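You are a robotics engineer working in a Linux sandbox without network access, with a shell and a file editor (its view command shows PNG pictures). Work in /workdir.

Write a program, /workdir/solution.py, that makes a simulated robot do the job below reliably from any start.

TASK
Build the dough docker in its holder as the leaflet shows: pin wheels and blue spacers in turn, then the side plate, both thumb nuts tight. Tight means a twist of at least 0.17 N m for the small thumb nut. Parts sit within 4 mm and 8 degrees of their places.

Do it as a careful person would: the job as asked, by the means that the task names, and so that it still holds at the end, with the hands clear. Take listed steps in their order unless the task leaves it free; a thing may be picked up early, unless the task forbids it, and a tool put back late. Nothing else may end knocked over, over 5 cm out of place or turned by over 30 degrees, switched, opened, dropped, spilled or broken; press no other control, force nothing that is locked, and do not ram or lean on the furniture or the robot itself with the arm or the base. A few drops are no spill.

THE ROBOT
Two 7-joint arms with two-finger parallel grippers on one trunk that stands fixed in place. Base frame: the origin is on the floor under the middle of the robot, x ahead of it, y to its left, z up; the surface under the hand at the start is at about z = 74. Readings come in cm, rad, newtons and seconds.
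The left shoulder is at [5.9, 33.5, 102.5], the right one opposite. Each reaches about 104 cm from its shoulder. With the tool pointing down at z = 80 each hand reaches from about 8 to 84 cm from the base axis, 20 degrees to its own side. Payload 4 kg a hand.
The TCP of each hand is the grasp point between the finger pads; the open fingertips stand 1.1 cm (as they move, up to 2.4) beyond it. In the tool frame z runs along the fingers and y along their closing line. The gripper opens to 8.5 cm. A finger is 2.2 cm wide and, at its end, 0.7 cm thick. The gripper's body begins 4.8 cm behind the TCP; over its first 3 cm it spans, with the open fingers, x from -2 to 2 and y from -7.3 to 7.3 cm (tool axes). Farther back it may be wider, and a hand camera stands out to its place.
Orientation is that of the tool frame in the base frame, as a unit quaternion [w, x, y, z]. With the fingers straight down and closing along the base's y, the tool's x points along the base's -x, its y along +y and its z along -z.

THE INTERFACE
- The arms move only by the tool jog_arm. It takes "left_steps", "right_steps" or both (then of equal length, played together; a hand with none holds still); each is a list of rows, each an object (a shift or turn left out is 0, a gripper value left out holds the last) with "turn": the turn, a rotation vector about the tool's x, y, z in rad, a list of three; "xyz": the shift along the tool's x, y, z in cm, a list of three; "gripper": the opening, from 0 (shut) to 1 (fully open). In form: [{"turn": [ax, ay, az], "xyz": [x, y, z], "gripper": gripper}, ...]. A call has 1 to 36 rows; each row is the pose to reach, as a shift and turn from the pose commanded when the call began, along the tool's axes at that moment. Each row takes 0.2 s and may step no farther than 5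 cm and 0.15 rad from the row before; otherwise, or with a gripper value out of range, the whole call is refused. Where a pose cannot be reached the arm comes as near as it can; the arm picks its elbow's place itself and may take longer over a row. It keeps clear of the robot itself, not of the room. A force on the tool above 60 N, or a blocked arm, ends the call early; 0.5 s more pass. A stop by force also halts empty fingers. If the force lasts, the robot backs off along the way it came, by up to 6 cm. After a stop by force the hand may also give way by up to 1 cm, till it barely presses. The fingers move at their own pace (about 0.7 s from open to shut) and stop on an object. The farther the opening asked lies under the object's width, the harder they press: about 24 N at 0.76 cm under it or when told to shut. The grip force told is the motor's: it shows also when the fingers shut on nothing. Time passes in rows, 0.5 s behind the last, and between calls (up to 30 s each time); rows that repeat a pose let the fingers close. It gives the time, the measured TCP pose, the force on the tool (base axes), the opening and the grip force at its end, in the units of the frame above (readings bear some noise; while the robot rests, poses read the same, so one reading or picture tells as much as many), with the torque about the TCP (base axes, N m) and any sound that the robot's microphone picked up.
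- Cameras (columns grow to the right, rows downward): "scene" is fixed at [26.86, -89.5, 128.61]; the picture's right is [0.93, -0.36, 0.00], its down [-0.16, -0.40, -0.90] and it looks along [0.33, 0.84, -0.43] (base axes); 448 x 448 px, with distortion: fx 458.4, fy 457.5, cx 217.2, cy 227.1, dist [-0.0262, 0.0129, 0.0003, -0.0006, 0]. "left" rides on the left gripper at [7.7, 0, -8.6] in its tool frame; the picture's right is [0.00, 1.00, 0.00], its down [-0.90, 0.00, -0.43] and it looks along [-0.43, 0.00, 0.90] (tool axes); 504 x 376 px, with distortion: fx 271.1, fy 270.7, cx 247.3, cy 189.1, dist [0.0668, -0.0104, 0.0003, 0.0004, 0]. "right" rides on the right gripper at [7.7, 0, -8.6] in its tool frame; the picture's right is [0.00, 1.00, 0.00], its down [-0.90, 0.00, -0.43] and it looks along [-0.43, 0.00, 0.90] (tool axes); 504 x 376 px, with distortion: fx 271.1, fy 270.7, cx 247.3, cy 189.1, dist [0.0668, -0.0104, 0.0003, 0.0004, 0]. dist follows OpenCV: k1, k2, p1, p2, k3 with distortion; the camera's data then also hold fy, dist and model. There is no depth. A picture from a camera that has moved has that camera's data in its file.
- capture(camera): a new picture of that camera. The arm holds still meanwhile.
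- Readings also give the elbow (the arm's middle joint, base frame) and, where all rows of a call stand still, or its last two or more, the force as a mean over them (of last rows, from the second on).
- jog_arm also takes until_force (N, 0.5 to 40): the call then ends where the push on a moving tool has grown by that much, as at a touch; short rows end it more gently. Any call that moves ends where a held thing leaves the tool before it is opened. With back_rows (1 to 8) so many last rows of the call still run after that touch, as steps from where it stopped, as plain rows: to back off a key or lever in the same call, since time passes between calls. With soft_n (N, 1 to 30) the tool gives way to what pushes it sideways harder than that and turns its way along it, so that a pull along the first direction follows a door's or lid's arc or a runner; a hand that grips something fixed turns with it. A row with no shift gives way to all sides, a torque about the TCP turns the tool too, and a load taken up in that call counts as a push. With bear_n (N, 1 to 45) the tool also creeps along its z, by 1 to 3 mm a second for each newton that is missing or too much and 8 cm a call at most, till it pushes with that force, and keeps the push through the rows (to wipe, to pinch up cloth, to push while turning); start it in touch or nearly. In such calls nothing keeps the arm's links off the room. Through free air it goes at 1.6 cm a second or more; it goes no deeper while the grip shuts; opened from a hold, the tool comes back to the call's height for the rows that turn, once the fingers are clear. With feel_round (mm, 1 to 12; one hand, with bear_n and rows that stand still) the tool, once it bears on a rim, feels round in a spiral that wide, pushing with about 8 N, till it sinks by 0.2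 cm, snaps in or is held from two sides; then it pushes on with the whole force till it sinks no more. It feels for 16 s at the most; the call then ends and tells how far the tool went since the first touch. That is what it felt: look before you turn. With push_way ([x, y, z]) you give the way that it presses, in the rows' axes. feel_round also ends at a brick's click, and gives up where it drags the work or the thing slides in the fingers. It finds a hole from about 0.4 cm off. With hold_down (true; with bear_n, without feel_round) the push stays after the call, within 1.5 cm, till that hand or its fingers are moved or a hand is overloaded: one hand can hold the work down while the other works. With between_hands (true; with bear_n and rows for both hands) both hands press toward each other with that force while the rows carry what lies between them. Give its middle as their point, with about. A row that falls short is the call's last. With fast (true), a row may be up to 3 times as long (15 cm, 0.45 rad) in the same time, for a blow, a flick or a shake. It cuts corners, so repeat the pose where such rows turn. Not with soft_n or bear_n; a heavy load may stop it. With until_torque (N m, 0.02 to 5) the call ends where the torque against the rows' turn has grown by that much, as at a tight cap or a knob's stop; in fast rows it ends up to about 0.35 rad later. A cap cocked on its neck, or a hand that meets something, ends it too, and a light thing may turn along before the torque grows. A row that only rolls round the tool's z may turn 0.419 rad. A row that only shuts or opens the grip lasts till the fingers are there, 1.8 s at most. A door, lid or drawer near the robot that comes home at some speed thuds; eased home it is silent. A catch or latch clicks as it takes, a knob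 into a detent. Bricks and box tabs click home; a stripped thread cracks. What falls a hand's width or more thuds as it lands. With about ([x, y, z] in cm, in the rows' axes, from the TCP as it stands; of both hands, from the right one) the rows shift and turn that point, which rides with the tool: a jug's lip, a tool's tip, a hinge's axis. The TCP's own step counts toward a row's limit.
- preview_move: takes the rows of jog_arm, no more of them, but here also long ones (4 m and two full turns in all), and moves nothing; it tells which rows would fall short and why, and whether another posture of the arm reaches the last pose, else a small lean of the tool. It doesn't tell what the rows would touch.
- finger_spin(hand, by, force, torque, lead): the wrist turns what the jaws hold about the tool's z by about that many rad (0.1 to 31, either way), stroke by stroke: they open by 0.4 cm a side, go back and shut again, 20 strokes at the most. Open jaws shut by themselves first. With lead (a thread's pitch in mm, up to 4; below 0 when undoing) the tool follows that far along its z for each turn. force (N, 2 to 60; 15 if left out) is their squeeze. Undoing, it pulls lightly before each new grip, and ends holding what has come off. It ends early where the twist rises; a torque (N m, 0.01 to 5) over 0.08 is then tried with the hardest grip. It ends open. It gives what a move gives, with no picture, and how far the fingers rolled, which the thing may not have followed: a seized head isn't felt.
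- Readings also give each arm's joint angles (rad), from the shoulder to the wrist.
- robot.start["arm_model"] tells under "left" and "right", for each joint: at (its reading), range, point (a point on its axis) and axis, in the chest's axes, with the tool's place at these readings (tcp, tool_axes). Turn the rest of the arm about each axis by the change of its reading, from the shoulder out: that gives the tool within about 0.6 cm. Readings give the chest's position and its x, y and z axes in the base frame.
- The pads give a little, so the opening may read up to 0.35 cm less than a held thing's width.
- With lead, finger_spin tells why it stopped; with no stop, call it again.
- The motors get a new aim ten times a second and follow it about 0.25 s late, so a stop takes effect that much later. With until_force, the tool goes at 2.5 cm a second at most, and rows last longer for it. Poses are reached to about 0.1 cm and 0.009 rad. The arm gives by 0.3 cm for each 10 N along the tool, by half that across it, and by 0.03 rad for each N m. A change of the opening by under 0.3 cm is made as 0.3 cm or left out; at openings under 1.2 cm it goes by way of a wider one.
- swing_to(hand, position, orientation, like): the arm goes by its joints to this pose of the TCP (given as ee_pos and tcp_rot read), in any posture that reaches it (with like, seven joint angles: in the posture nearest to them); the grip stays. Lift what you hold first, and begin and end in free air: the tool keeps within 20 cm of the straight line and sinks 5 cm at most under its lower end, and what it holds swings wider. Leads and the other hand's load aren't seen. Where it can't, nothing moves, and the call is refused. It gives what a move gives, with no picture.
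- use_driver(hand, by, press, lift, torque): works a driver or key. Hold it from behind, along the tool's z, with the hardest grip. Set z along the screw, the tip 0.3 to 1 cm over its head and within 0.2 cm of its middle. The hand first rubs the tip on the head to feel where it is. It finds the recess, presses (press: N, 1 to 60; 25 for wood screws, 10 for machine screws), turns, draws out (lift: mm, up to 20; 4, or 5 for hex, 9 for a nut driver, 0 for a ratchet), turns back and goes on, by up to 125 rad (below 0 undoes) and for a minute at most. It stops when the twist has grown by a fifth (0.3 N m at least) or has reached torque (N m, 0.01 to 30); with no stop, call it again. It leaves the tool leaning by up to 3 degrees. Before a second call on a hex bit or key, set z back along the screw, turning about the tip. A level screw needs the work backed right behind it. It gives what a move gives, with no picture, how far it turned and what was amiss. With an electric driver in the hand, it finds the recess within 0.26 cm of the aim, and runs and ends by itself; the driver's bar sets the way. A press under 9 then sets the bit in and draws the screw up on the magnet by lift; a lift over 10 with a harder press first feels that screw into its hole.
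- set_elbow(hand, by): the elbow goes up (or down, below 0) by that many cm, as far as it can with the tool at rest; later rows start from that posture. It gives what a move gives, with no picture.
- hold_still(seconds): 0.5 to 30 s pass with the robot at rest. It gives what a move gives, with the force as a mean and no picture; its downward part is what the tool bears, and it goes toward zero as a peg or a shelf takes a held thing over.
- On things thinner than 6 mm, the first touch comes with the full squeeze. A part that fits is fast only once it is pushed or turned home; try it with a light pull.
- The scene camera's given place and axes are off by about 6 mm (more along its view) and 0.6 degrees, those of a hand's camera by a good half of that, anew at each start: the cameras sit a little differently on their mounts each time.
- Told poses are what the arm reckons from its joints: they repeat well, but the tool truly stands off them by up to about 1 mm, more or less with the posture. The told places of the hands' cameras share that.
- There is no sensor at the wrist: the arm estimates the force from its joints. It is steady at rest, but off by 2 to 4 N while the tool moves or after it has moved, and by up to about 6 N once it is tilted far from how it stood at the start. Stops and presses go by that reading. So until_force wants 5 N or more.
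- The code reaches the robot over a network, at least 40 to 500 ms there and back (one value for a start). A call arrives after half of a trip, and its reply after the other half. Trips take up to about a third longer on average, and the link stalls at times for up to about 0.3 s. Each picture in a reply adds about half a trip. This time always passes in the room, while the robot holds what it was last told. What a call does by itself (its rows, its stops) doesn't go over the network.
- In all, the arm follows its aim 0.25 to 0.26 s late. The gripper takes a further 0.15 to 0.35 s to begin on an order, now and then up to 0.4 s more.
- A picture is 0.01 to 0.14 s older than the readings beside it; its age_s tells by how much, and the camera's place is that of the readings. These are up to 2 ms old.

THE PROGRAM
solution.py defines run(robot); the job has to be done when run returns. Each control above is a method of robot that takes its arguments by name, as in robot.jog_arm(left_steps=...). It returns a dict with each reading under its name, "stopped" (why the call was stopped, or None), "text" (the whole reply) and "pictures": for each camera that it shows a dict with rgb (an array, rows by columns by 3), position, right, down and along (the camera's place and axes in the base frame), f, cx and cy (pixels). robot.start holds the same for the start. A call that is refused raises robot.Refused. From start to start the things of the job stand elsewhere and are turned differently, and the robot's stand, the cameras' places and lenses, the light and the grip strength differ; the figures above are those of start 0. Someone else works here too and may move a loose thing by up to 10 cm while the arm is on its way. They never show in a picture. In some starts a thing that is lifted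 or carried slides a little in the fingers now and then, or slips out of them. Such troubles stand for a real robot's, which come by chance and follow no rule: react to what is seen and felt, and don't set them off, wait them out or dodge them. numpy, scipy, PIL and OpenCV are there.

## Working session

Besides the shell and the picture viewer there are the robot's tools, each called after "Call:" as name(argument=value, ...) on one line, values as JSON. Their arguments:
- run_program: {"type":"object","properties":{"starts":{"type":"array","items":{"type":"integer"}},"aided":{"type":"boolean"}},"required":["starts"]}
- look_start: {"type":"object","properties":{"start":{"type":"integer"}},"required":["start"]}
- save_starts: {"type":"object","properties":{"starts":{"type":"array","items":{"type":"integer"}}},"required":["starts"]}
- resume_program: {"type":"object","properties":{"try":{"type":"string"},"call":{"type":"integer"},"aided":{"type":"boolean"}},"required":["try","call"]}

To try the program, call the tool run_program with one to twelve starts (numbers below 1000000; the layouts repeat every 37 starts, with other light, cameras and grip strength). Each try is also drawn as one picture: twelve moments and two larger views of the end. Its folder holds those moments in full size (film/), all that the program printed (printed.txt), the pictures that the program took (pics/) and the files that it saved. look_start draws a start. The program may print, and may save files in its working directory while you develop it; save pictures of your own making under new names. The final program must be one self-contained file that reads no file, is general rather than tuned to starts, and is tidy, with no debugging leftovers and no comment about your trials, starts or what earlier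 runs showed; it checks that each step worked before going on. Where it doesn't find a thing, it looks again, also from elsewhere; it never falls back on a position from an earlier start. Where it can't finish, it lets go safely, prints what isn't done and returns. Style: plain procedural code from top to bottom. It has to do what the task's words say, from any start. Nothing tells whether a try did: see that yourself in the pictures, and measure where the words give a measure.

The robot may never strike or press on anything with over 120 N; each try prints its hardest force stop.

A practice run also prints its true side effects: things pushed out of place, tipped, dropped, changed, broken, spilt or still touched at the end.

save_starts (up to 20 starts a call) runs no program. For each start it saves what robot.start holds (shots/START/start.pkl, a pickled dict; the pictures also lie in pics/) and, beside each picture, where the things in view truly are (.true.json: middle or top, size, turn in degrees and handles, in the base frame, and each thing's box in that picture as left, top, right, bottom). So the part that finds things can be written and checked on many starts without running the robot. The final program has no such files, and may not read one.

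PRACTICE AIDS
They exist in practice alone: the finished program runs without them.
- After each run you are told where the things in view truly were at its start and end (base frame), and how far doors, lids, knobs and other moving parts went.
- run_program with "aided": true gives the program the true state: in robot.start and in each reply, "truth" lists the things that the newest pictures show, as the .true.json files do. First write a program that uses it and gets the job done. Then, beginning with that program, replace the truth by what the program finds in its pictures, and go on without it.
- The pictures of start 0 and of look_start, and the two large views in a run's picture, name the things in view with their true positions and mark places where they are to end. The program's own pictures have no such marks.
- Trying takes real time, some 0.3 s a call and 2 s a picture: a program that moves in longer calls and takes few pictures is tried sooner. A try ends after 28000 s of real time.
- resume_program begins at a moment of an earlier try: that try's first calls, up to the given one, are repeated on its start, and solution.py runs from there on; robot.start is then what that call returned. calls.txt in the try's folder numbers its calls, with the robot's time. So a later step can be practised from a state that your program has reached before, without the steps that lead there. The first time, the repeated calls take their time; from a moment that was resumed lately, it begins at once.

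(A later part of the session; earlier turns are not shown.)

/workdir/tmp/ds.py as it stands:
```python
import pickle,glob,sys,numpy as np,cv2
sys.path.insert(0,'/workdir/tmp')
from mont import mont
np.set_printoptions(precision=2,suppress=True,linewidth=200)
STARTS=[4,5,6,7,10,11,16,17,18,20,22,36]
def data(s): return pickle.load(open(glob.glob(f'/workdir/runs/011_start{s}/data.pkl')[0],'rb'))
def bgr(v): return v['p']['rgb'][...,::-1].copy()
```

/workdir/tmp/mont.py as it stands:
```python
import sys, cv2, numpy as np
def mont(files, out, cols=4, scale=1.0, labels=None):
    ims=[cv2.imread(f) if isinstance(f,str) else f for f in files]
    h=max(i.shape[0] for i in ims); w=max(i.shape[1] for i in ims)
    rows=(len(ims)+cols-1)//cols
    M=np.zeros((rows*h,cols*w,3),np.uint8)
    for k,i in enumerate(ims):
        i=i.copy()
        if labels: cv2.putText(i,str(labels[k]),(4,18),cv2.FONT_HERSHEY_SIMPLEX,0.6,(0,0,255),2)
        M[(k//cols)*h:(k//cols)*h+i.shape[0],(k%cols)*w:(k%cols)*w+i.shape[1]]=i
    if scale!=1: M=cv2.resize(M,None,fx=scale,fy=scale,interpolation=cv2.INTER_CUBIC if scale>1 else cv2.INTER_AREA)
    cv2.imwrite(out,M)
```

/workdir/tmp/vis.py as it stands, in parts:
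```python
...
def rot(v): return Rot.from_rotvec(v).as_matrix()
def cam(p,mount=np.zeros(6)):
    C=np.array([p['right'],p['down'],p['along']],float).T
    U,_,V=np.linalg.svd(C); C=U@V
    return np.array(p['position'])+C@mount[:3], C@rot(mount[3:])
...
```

View /workdir/tmp/a.png

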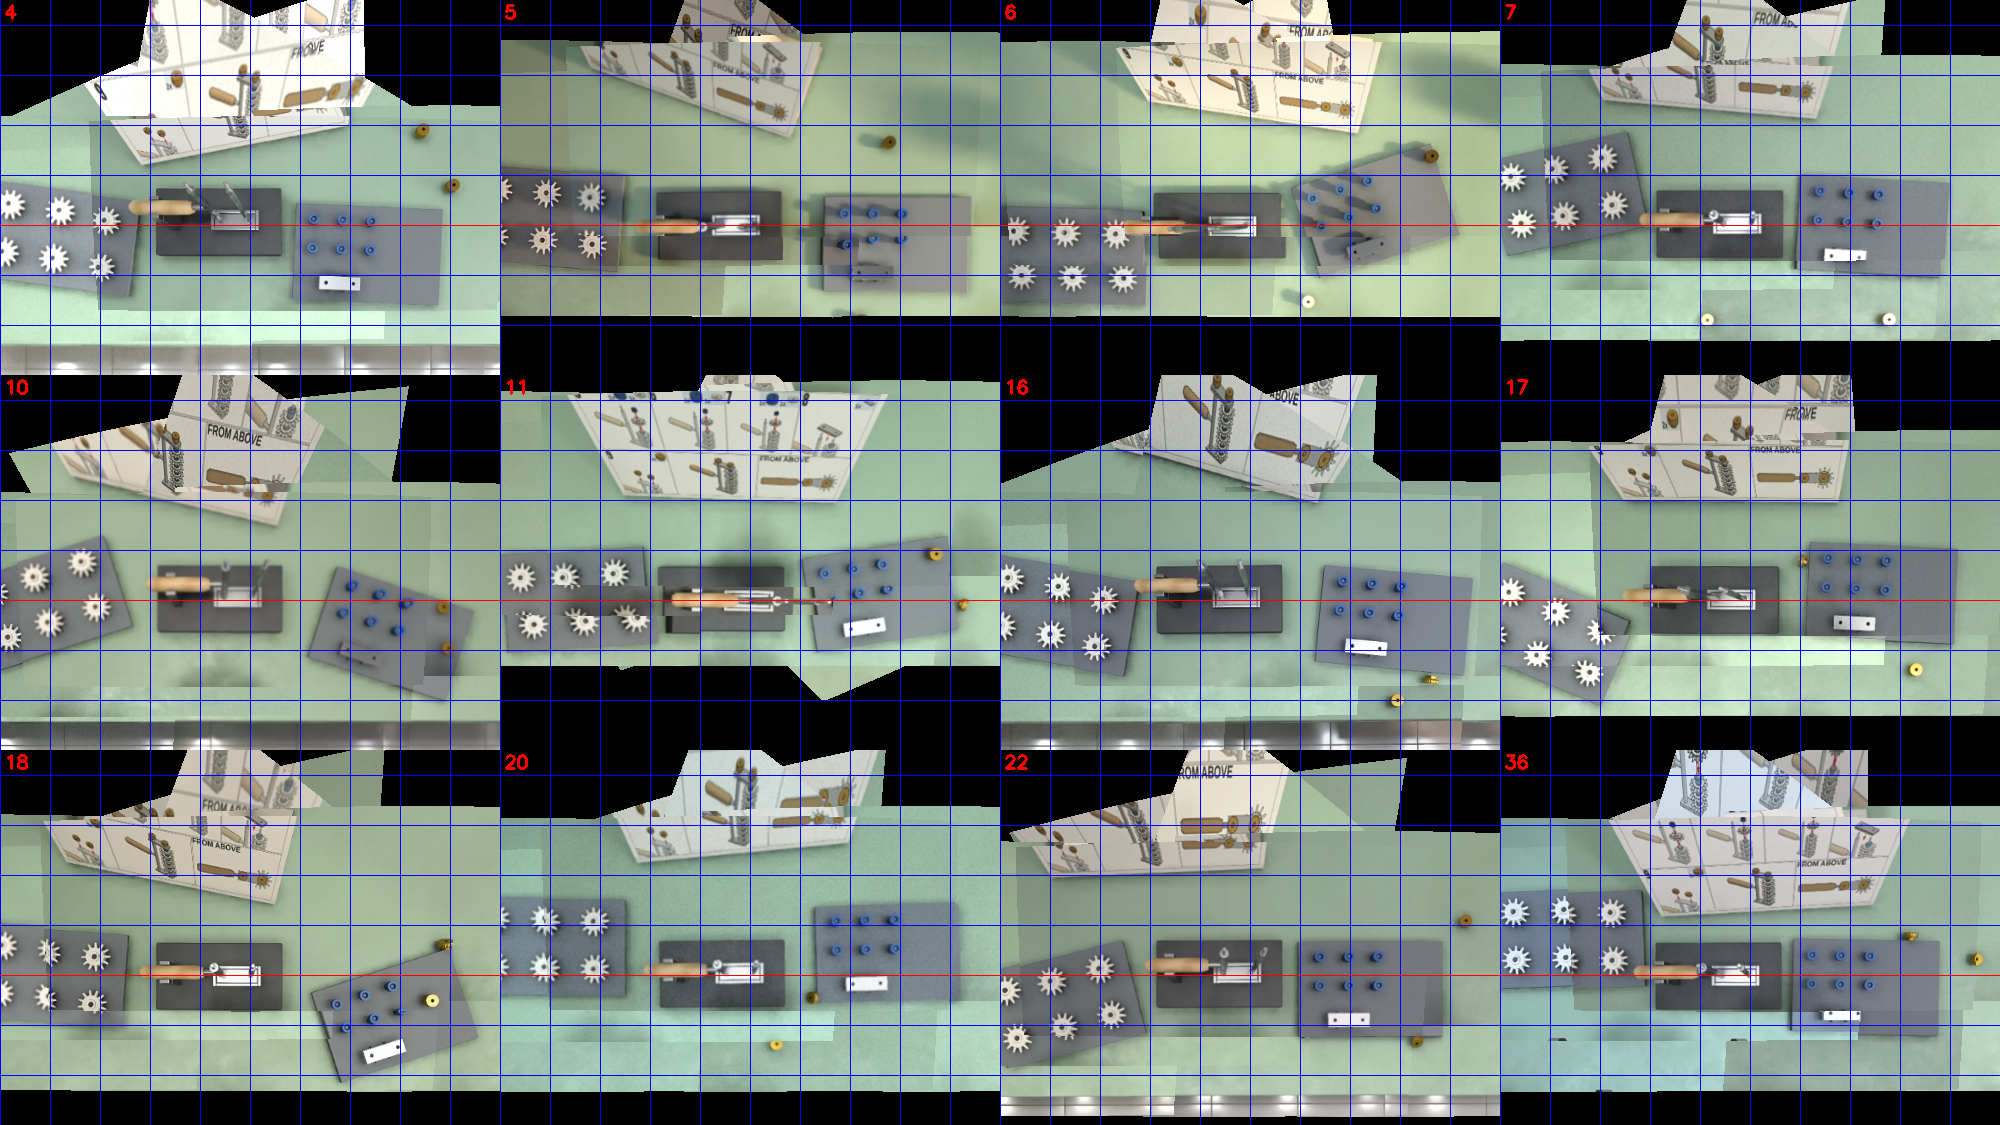

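```bash
cd /workdir && cat > tmp/show.py <<'EOF'
import sys; sys.path.insert(0,'/workdir/tmp')
from ds import *
s=int(sys.argv[1]); D=data(s)
idx=[int(a) for a in sys.argv[2:]]
mont([bgr(D['views'][i]) for i in idx],'/workdir/tmp/a.png',4,labels=idx)
for t in D['things']: print(t)
EOF
python3 tmp/show.py 11 0 1 2 3 4 7 8 9 12 13 15 18 | cut -c1-220
```

```text
{'name': 'pin wheel', 'centre': [49.2, 25.3, 76.3], 'size': [5.4, 5.4, 1.1], 'yaw': -85.0, 'tilt': 0, 'foot_top_z': [75.8, 76.9]}
{'name': 'spacer ring', 'centre': [59.7, -32.7, 76.2], 'size': [2.0, 2.0, 0.9], 'yaw': -81.0, 'tilt': 0, 'foot_top_z': [75.8, 76.7]}
{'name': 'pin wheel', 'centre': [49.9, 15.8, 76.3], 'size': [5.4, 5.4, 1.1], 'yaw': -78.0, 'tilt': 0, 'foot_top_z': [75.8, 76.9]}
{'name': 'spacer ring', 'centre': [60.6, -38.1, 76.2], 'size': [2.0, 2.0, 0.9], 'yaw': -81.0, 'tilt': 0, 'foot_top_z': [75.8, 76.7]}
{'name': 'pin wheel', 'centre': [50.7, 6.4, 76.3], 'size': [5.4, 5.4, 1.1], 'yaw': -71.0, 'tilt': 0, 'foot_top_z': [75.8, 76.9]}
{'name': 'spacer ring', 'centre': [61.5, -43.6, 76.2], 'size': [2.0, 2.0, 0.9], 'yaw': -81.0, 'tilt': 0, 'foot_top_z': [75.8, 76.7]}
{'name': 'pin wheel', 'centre': [58.1, 26.0, 76.3], 'size': [5.4, 5.4, 1.1], 'yaw': -64.0, 'tilt': 0, 'foot_top_z': [75.8, 76.9]}
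{'name': 'spacer ring', 'centre': [54.3, -33.6, 76.2], 'size': [2.0, 2.0, 0.9], 'yaw': -81.0, 'tilt': 0, 'foot_top_z': [75.8, 76.7]}
{'name': 'pin wheel', 'centre': [58.9, 16.6, 76.3], 'size': [5.4, 5.4, 1.1], 'yaw': -57.0, 'tilt': 0, 'foot_top_z': [75.8, 76.9]}
{'name': 'spacer ring', 'centre': [55.2, -39.0, 76.2], 'size': [2.0, 2.0, 0.9], 'yaw': -81.0, 'tilt': 0, 'foot_top_z': [75.8, 76.7]}
{'name': 'pin wheel', 'centre': [59.6, 7.1, 76.3], 'size': [5.4, 5.4, 1.1], 'yaw': -50.0, 'tilt': 0, 'foot_top_z': [75.8, 76.9]}
{'name': 'spacer ring', 'centre': [56.0, -44.4, 76.2], 'size': [2.0, 2.0, 0.9], 'yaw': -81.0, 'tilt': 0, 'foot_top_z': [75.8, 76.7]}
{'name': 'side plate', 'centre': [48.7, -40.0, 76.1], 'size': [7.8, 2.6, 0.6], 'yaw': -81.0, 'tilt': 0, 'foot_top_z': [75.8, 76.4]}
{'name': 'small thumb nut', 'centre': [53.2, -60.9, 75.2], 'size': [2.5, 2.5, 1.5], 'yaw': -18.0, 'tilt': 90, 'foot_top_z': [73.5, 76.8]}
{'name': 'small thumb nut', 'centre': [63.5, -53.8, 75.7], 'size': [2.5, 2.5, 1.5], 'yaw': 155.0, 'tilt': 0, 'foot_top_z': [75.0, 76.5]}
{'name': 'docker frame', 'centre': [54.5, -10.7, 83.2], 'size': [19.1, 2.6, 14.9], 'yaw': -90.0, 'tilt': 0, 'foot_top_z': [75.8, 90.7]}
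{'name': 'parts board', 'centre': [55.5, -44.5, 75.2], 'size': [29.0, 19.0, 2.5], 'yaw': -81.0, 'tilt': 0, 'foot_top_z': [74.0, 76.5]}
{'name': 'parts board', 'centre': [54.4, 16.2, 75.2], 'size': [29.0, 19.0, 2.5], 'yaw': -85.0, 'tilt': 0, 'foot_top_z': [74.0, 76.5]}
```

View /workdir/tmp/a.png

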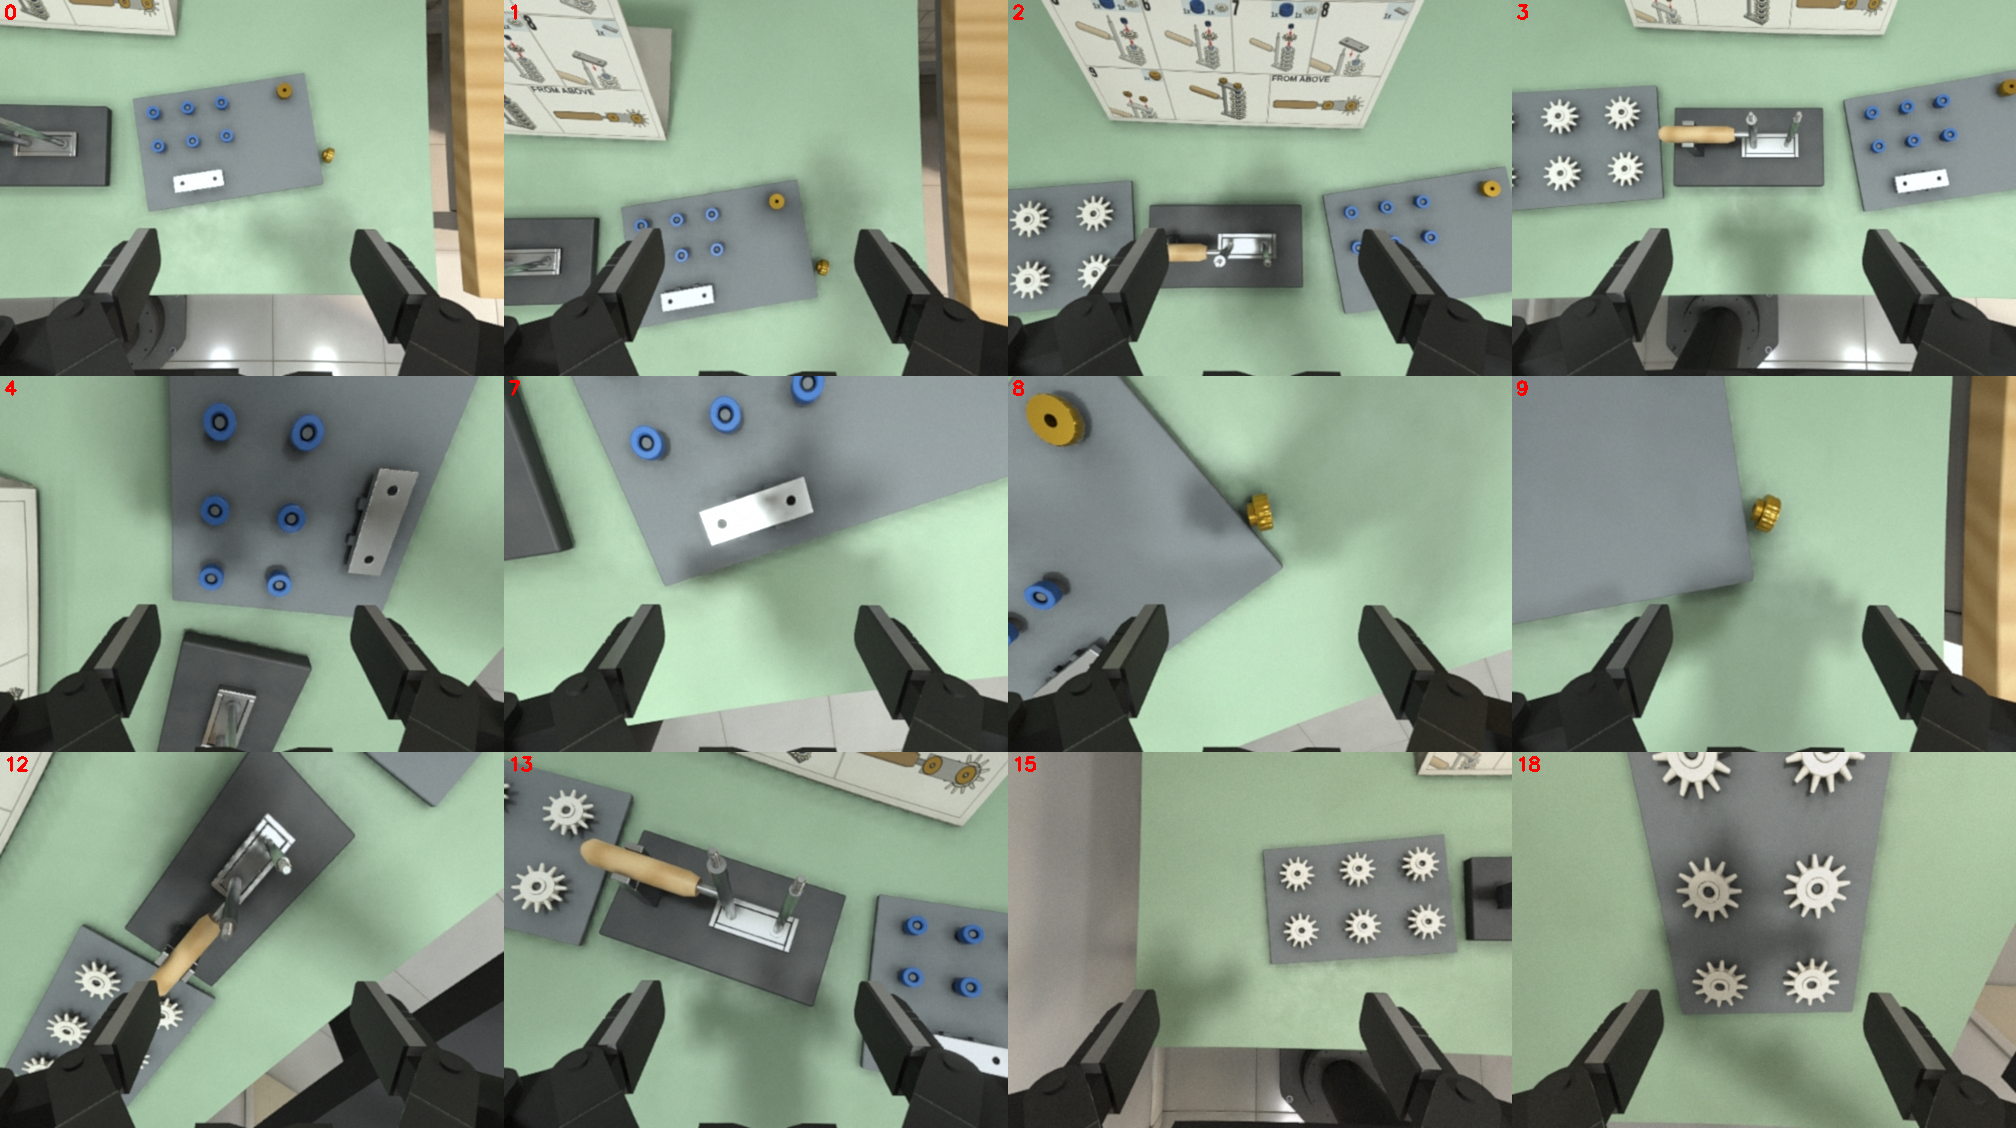

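```bash
cd /workdir && ls runs/007_start0/*.pkl runs/008_start0/*.pkl runs/009_start0/*.pkl runs/004_start0/*.pkl | xargs -n1 basename | tr '\n' ' ' ; python3 - <<'EOF'
import sys; sys.path.insert(0,'/workdir/tmp')
from ds import *
from vis import *
np.set_printoptions(precision=4,suppress=True,linewidth=200)
for s in STARTS[:6]:
    D=data(s)
    for h in ('right','left'):
        A=[]
        for v in D['views']:
            if v['h']!=h: continue
            r=v['r']; q=r[h+'_tcp_rot']; R=Rot.from_quat([*q[1:],q[0]]).as_matrix(); o,C=cam(v['p'])
            A.append(np.r_[(o-r[h+'_ee_pos'])@R,Rot.from_matrix(R.T@C).as_rotvec()])
        print(s,h,np.mean(A,0),np.std(A,0))
v=D['views'][3]; print({k:x for k,x in v['p'].items() if k!='rgb'}); print({k:x for k,x in v['r'].items() if k not in('text','pictures','truth')})
EOF
```

```text
snap001_gripside.pkl snap002_gripfront.pkl snap003_fing.pkl snap004_gripfront.pkl snap005_fing.pkl snap006_gripfront.pkl snap007_fing.pkl snap008_gripfront.pkl snap009_fing.pkl snap010_gripside.pkl snap011_spacers.pkl snap012_spacers.pkl snap013_spacers.pkl snap014_spacers.pkl snap015_spacers.pkl snap016_spacers.pkl snap017_spacers.pkl snap018_spacers.pkl snap019_spacers.pkl snap020_rod.pkl snap021_rod.pkl snap022_rod.pkl snap023_rod.pkl snap024_rod.pkl snap025_rod.pkl snap026_rod.pkl snap027_wheels.pkl snap028_wheels.pkl snap029_wheels.pkl snap030_wheels.pkl snap031_wheels.pkl snap032_wheels.pkl snap001_pre.pkl snap002_grip.pkl snap003_lift.pkl snap004_over.pkl snap005_down.pkl snap006_pre.pkl snap007_grip.pkl snap008_lift.pkl snap009_over.pkl snap010_down.pkl snap011_over.pkl snap012_down.pkl snap013_over.pkl snap014_down.pkl snap015_over.pkl snap016_down.pkl snap017_over.pkl snap018_down.pkl snap019_over.pkl snap020_down.pkl snap021_over.pkl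 snap022_down.pkl snap023_over.pkl snap024_down.pkl snap025_over.pkl snap026_down.pkl snap027_over.pkl snap028_down.pkl snap029_over.pkl snap030_down.pkl snap001_stack.pkl snap002_pl.pkl snap003_pl.pkl snap004_pl.pkl snap005_pl.pkl snap006_pl.pkl snap007_pl.pkl snap008_pl.pkl snap009_pl.pkl snap010_pl.pkl snap011_nut.pkl snap012_nut.pkl snap013_nut.pkl snap014_nut.pkl snap015_nut.pkl snap016_nut.pkl snap017_nut.pkl snap018_nut.pkl snap019_nut.pkl snap020_nut.pkl snap001_nut.pkl snap002_nut.pkl snap003_nut.pkl snap004_nut.pkl snap005_nut.pkl snap006_nut.pkl 4 right [ 7.7035  0.0315 -8.6618 -0.3497 -0.3489  1.5421] [0.0212 0.0213 0.0321 0.001  0.0013 0.0008]
4 left [ 7.7591 -0.017  -8.5894 -0.3494 -0.3488  1.5418] [0.0653 0.0912 0.0528 0.0015 0.0018 0.0008]
5 right [ 7.7127  0.0055 -8.6698 -0.3497 -0.3497  1.543 ] [0.0267 0.0273 0.0252 0.001  0.0014 0.0008]
5 left [ 7.7233 -0.0813 -8.6185 -0.3498 -0.3496  1.5429] [0.0961 0.052  0.02   0.001  0.0013 0.0007]
6 right [ 7.6786  0.013  -8.6713 -0.3486 -0.3484  1.5421] [0.0259 0.0226 0.0274 0.0011 0.0009 0.0009]
6 left [ 7.736   0.0508 -8.6115 -0.3491 -0.3486  1.5422] [0.0458 0.0696 0.0361 0.0009 0.0007 0.0006]
7 right [ 7.6988  0.0194 -8.6647 -0.3501 -0.3478  1.5419] [0.029  0.0262 0.0306 0.0018 0.001  0.0014]
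7 left [ 7.7431 -0.0578 -8.5997 -0.3493 -0.3471  1.5425] [0.0788 0.0534 0.0304 0.0015 0.0014 0.001 ]
10 right [ 7.7062 -0.0052 -8.6569 -0.3494 -0.3486  1.5432] [0.0196 0.0181 0.025  0.0008 0.0011 0.001 ]
10 left [ 7.6614 -0.0693 -8.6565 -0.3488 -0.3493  1.5431] [0.0499 0.0544 0.0152 0.0011 0.0007 0.0009]
11 right [ 7.7155  0.006  -8.6595 -0.3492 -0.3492  1.5427] [0.0301 0.03   0.023  0.0008 0.0012 0.0011]
11 left [ 7.724  -0.0754 -8.616  -0.3491 -0.3488  1.5428] [0.0754 0.05   0.0436 0.0008 0.0013 0.0008]
{'position': array([ 44.39, -15.02, 119.38]), 'right': array([-0.0029, -1.    ,  0.0021]), 'down': array([-0.9972,  0.0027, -0.0755]), 'along': array([ 0.0755, -0.0023, -0.9972]), 'f': 271.1, 'cx': 247.3, 'cy': 189.1, 'fy': 270.7, 'dist': array([ 0.0668, -0.0104,  0.0003,  0.0004,  0.    ]), 'model': 'radial', 'age_s': 0.038}
{'stopped': None, 'time': 25.5, 'left_ee_pos': [35.98, 38.01, 106.0], 'left_tcp_rot': [-0.013, 0.985, 0.083, 0.149], 'left_contact_force': [1.3, 0.8, -0.1], 'left_moment': [-0.29, 0.1, -0.17], 'left_width': 8.51, 'left_finger_force': 0.0, 'left_joint angles': [-0.576, -0.225, -0.307, 2.04, -0.11, 1.019, 0.141], 'left_elbow': [-2.41, 28.2, 143.39], 'right_ee_pos': [41.96, -15.02, 108.01], 'right_tcp_rot': [0.002, 0.966, 0.0, 0.258], 'right_contact_force': [0.9, -2.3, 0.8], 'right_moment': [0.37, 0.05, 0.02], 'right_width': 8.51, 'right_finger_force': 0.0, 'right_joint angles': [0.499, -0.056, -0.204, 1.937, 0.414, 0.894, -0.908], 'right_elbow': [4.08, -34.7, 144.49], "right joints allow a turn about the tool's z of": [2.094, -4.014], 'chest position': [0.01, -0.02, 102.49], 'chest axes': [[1.0, 0.0, 0.0], [0.0, 1.0, 0.0], [0.0, 0.0, 1.0]]}
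```

```bash
cd /workdir && python3 - <<'EOF'
import sys; sys.path.insert(0,'/workdir/tmp')
from ds import *
from vis import *
np.set_printoptions(precision=4,suppress=True,linewidth=200)
print(rot([-0.3493,-0.349,1.5425]))
for s in (4,5):
    D=data(s)
    for i,v in enumerate(D['views']):
        h=v['h']
        r=v['r']; q=r[h+'_tcp_rot']; R=Rot.from_quat([*q[1:],q[0]]).as_matrix(); o,C=cam(v['p'])
        a=v['aim']
        print(s,i,h,(o-r[h+'_ee_pos']-R@[7.7,0,-8.66]).round(2),'aim-meas',(a[:3,3]-r[h+'_ee_pos']).round(2),'cam-aim',(o-a[:3,3]-a[:3,:3]@[7.7,0,-8.66]).round(2))
for s in range(5):
    r=pickle.load(open(f'shots/{s}/start.pkl','rb'))
    for h in ('left','right'):
        q=r[h+'_tcp_rot']; R=Rot.from_quat([*q[1:],q[0]]).as_matrix(); o,C=cam(r['pictures'][h])
        print(s,h,(o-r[h+'_ee_pos'])@R,(R.T@C)[:,2])
EOF
```

```text
[[-0.     -0.9025 -0.4307]
 [ 1.     -0.0001  0.0002]
 [-0.0002 -0.4307  0.9025]]
4 0 right [ 0.02 -0.03  0.02] aim-meas [0.   0.02 0.02] cam-aim [ 0.   -0.07  0.01]
4 1 right [ 0.01 -0.03 -0.03] aim-meas [-0.01 -0.01 -0.02] cam-aim [ 0.02 -0.04 -0.01]
4 2 right [ 0.01 -0.03  0.01] aim-meas [ 0.03 -0.02  0.01] cam-aim [-0.02 -0.03 -0.  ]
4 3 right [ 0.05 -0.06  0.01] aim-meas [ 0.05  0.   -0.01] cam-aim [-0.02 -0.08  0.03]
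4 4 right [-0.05 -0.01  0.  ] aim-meas [-0.04  0.    0.  ] cam-aim [ 0.01 -0.02 -0.01]
4 5 right [ 0.01 -0.02 -0.01] aim-meas [-0.04 -0.01  0.02] cam-aim [ 0.05 -0.03 -0.03]
4 6 right [ 0.03 -0.04  0.01] aim-meas [-0.    0.02 -0.01] cam-aim [ 0.03 -0.06  0.02]
4 7 right [ 0.02 -0.03  0.01] aim-meas [ 0.03 -0.01 -0.03] cam-aim [-0.02 -0.04  0.04]
4 8 right [-0.03  0.02  0.06] aim-meas [-0.01  0.04  0.01] cam-aim [ 0.01 -0.03  0.03]
4 9 right [ 0.04 -0.07 -0.01] aim-meas [-0.01 -0.04 -0.04] cam-aim [ 0.03 -0.02  0.03]
4 10 right [-0.02 -0.02 -0.01] aim-meas [-0.03  0.   -0.  ] cam-aim [-0.01 -0.05 -0.  ]
4 11 right [ 0.02 -0.01  0.02] aim-meas [-0.04  0.06 -0.01] cam-aim [ 0.09 -0.1   0.04]
4 12 right [ 0.   -0.    0.02] aim-meas [ 0.03  0.02 -0.04] cam-aim [-0.05 -0.05  0.06]
4 13 right [ 0.06 -0.02 -0.03] aim-meas [-0.02  0.05 -0.04] cam-aim [ 0.09 -0.07  0.01]
4 14 right [ 0.04 -0.01  0.07] aim-meas [0.   0.   0.05] cam-aim [ 0.   -0.05  0.05]
4 15 left [ 0.12  0.03 -0.04] aim-meas [-0.06  0.   -0.02] cam-aim [ 0.21  0.07 -0.02]
4 16 left [ 0.13 -0.03 -0.06] aim-meas [-0.04 -0.05  0.  ] cam-aim [ 0.2   0.04 -0.06]
4 17 left [ 0.12  0.01 -0.01] aim-meas [0.04 0.01 0.02] cam-aim [ 0.08  0.   -0.03]
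4 18 left [ 0.11  0.04 -0.01] aim-meas [ 0.01 -0.    0.  ] cam-aim [ 0.12  0.04 -0.01]
4 19 left [ 0.17 -0.01 -0.07] aim-meas [ 0.01 -0.01 -0.09] cam-aim [ 0.15 -0.    0.02]
4 20 left [ 0.14 -0.02 -0.  ] aim-meas [-0.02  0.06  0.01] cam-aim [ 0.17 -0.1  -0.  ]
4 21 left [0.18 0.07 0.02] aim-meas [ 0.07 -0.02  0.04] cam-aim [ 0.11  0.09 -0.02]
4 22 left [ 0.17 -0.01 -0.02] aim-meas [0.02 0.03 0.01] cam-aim [ 0.17  0.01 -0.04]
4 23 left [0.16 0.   0.  ] aim-meas [ 0.01  0.   -0.04] cam-aim [0.11 0.02 0.04]
5 0 right [ 0.01 -0.01  0.01] aim-meas [ 0.01  0.07 -0.04] cam-aim [-0.05 -0.08  0.06]
5 1 right [ 0.02 -0.01  0.  ] aim-meas [ 0.   -0.05  0.03] cam-aim [ 0.05  0.04 -0.03]
5 2 right [0. 0. 0.] aim-meas [0.02 0.   0.03] cam-aim [ 0.01  0.   -0.03]
5 3 right [0.04 0.01 0.08] aim-meas [0.03 0.04 0.07] cam-aim [ 0.01 -0.03  0.01]
5 4 right [0.01 0.05 0.  ] aim-meas [ 0.03  0.04 -0.01] cam-aim [-0.    0.04  0.03]
5 5 right [ 0.03 -0.01  0.02] aim-meas [ 0.04  0.02 -0.01] cam-aim [ 0.02 -0.03  0.03]
5 6 right [ 0.01  0.02 -0.02] aim-meas [ 0.02  0.03 -0.04] cam-aim [ 0.   -0.06  0.05]
5 7 right [ 0.02  0.01 -0.01] aim-meas [ 0.01  0.05 -0.05] cam-aim [-0.04 -0.06  0.06]
5 8 right [-0.01  0.01  0.06] aim-meas [0.01 0.01 0.06] cam-aim [ 0.03 -0.01 -0.02]
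5 9 right [ 0.04 -0.07  0.02] aim-meas [-0.03 -0.04 -0.05] cam-aim [ 0.07 -0.03  0.08]
5 10 right [ 0.01 -0.01 -0.01] aim-meas [-0.03 -0.01 -0.06] cam-aim [0.05 0.02 0.05]
5 11 right [ 0.03 -0.02  0.01] aim-meas [-0.02 -0.03  0.02] cam-aim [0.04 0.01 0.  ]
5 12 right [0.01 0.03 0.02] aim-meas [0.03 0.   0.  ] cam-aim [-0.02 -0.02 -0.01]
5 13 right [ 0.04 -0.02  0.03] aim-meas [ 0.04 -0.06  0.03] cam-aim [0.02 0.01 0.01]
5 14 right [-0.03 -0.02  0.05] aim-meas [0.02 0.02 0.02] cam-aim [-0.07  0.   -0.  ]
5 15 left [ 0.1   0.12 -0.01] aim-meas [ 0.03 -0.02  0.03] cam-aim [ 0.02  0.14 -0.03]
5 16 left [ 0.07  0.11 -0.03] aim-meas [-0.04  0.07  0.02] cam-aim [ 0.09  0.06 -0.04]
5 17 left [ 0.09  0.12 -0.03] aim-meas [0.03 0.02 0.01] cam-aim [ 0.01  0.1  -0.03]
5 18 left [ 0.07  0.11 -0.03] aim-meas [ 0.05 -0.03  0.02] cam-aim [ 0.02  0.17 -0.02]
5 19 left [ 0.07  0.11 -0.03] aim-meas [-0.03 -0.04 -0.02] cam-aim [ 0.12  0.13 -0.02]
5 20 left [ 0.08  0.1  -0.04] aim-meas [0.03 0.05 0.03] cam-aim [ 0.05  0.03 -0.06]
5 21 left [ 0.09  0.17 -0.03] aim-meas [ 0.04 -0.02 -0.02] cam-aim [0.13 0.17 0.  ]
5 22 left [0.11 0.08 0.  ] aim-meas [-0.03 -0.05  0.  ] cam-aim [0.14 0.12 0.  ]
5 23 left [ 0.09  0.1  -0.01] aim-meas [0.04 0.03 0.02] cam-aim [ 0.03  0.07 -0.02]
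0 left [ 7.6605 -0.1094 -8.62  ] [-0.4305 -0.0003  0.9026]
0 right [ 7.65 -0.02 -8.68] [-0.4309 -0.0001  0.9024]
1 left [ 7.8  -0.04 -8.61] [-0.4301 -0.0002  0.9028]
1 right [ 7.72  0.03 -8.68] [-0.4308 -0.0002  0.9024]
2 left [ 7.68  0.09 -8.61] [-0.4294 -0.001   0.9031]
2 right [ 7.68 -0.03 -8.67] [-0.4289 -0.0011  0.9034]
3 left [ 7.8   0.08 -8.62] [-0.4312  0.0002  0.9023]
3 right [ 7.6726  0.02   -8.6854] [-0.4303  0.0003  0.9027]
4 left [ 7.55  0.   -8.64] [-0.4295 -0.0004  0.9031]
4 right [ 7.6627 -0.0173 -8.6854] [-0.4285 -0.0019  0.9035]
```

```bash
cd /workdir && python3 - <<'EOF'
import sys; sys.path.insert(0,'/workdir/tmp')
from ds import *
import pickle
L=lambda f: pickle.load(open(f,'rb'))
ims=[]
for f,box in (('runs/007_start0/snap001_pre.pkl',(150,90,350,290)),('runs/007_start0/snap003_lift.pkl',(150,170,350,370)),('runs/007_start0/snap004_over.pkl',(150,170,350,370)),('runs/007_start0/snap009_over.pkl',(150,170,350,370)),
  ('runs/008_start0/snap001_stack.pkl',None),('runs/008_start0/snap004_pl.pkl',(150,170,350,370)),('runs/008_start0/snap013_nut.pkl',(150,170,350,370)),('runs/009_start0/snap003_nut.pkl',(150,170,350,370))):
    d=L(f); im=d['p']['rgb'][...,::-1]
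    if box: im=im[box[1]:box[3],box[0]:box[2]]
    ims.append(cv2.resize(im,(500,500),interpolation=cv2.INTER_CUBIC))
mont(ims,'tmp/a.png',4)
EOF
```

```text
(no output)
```

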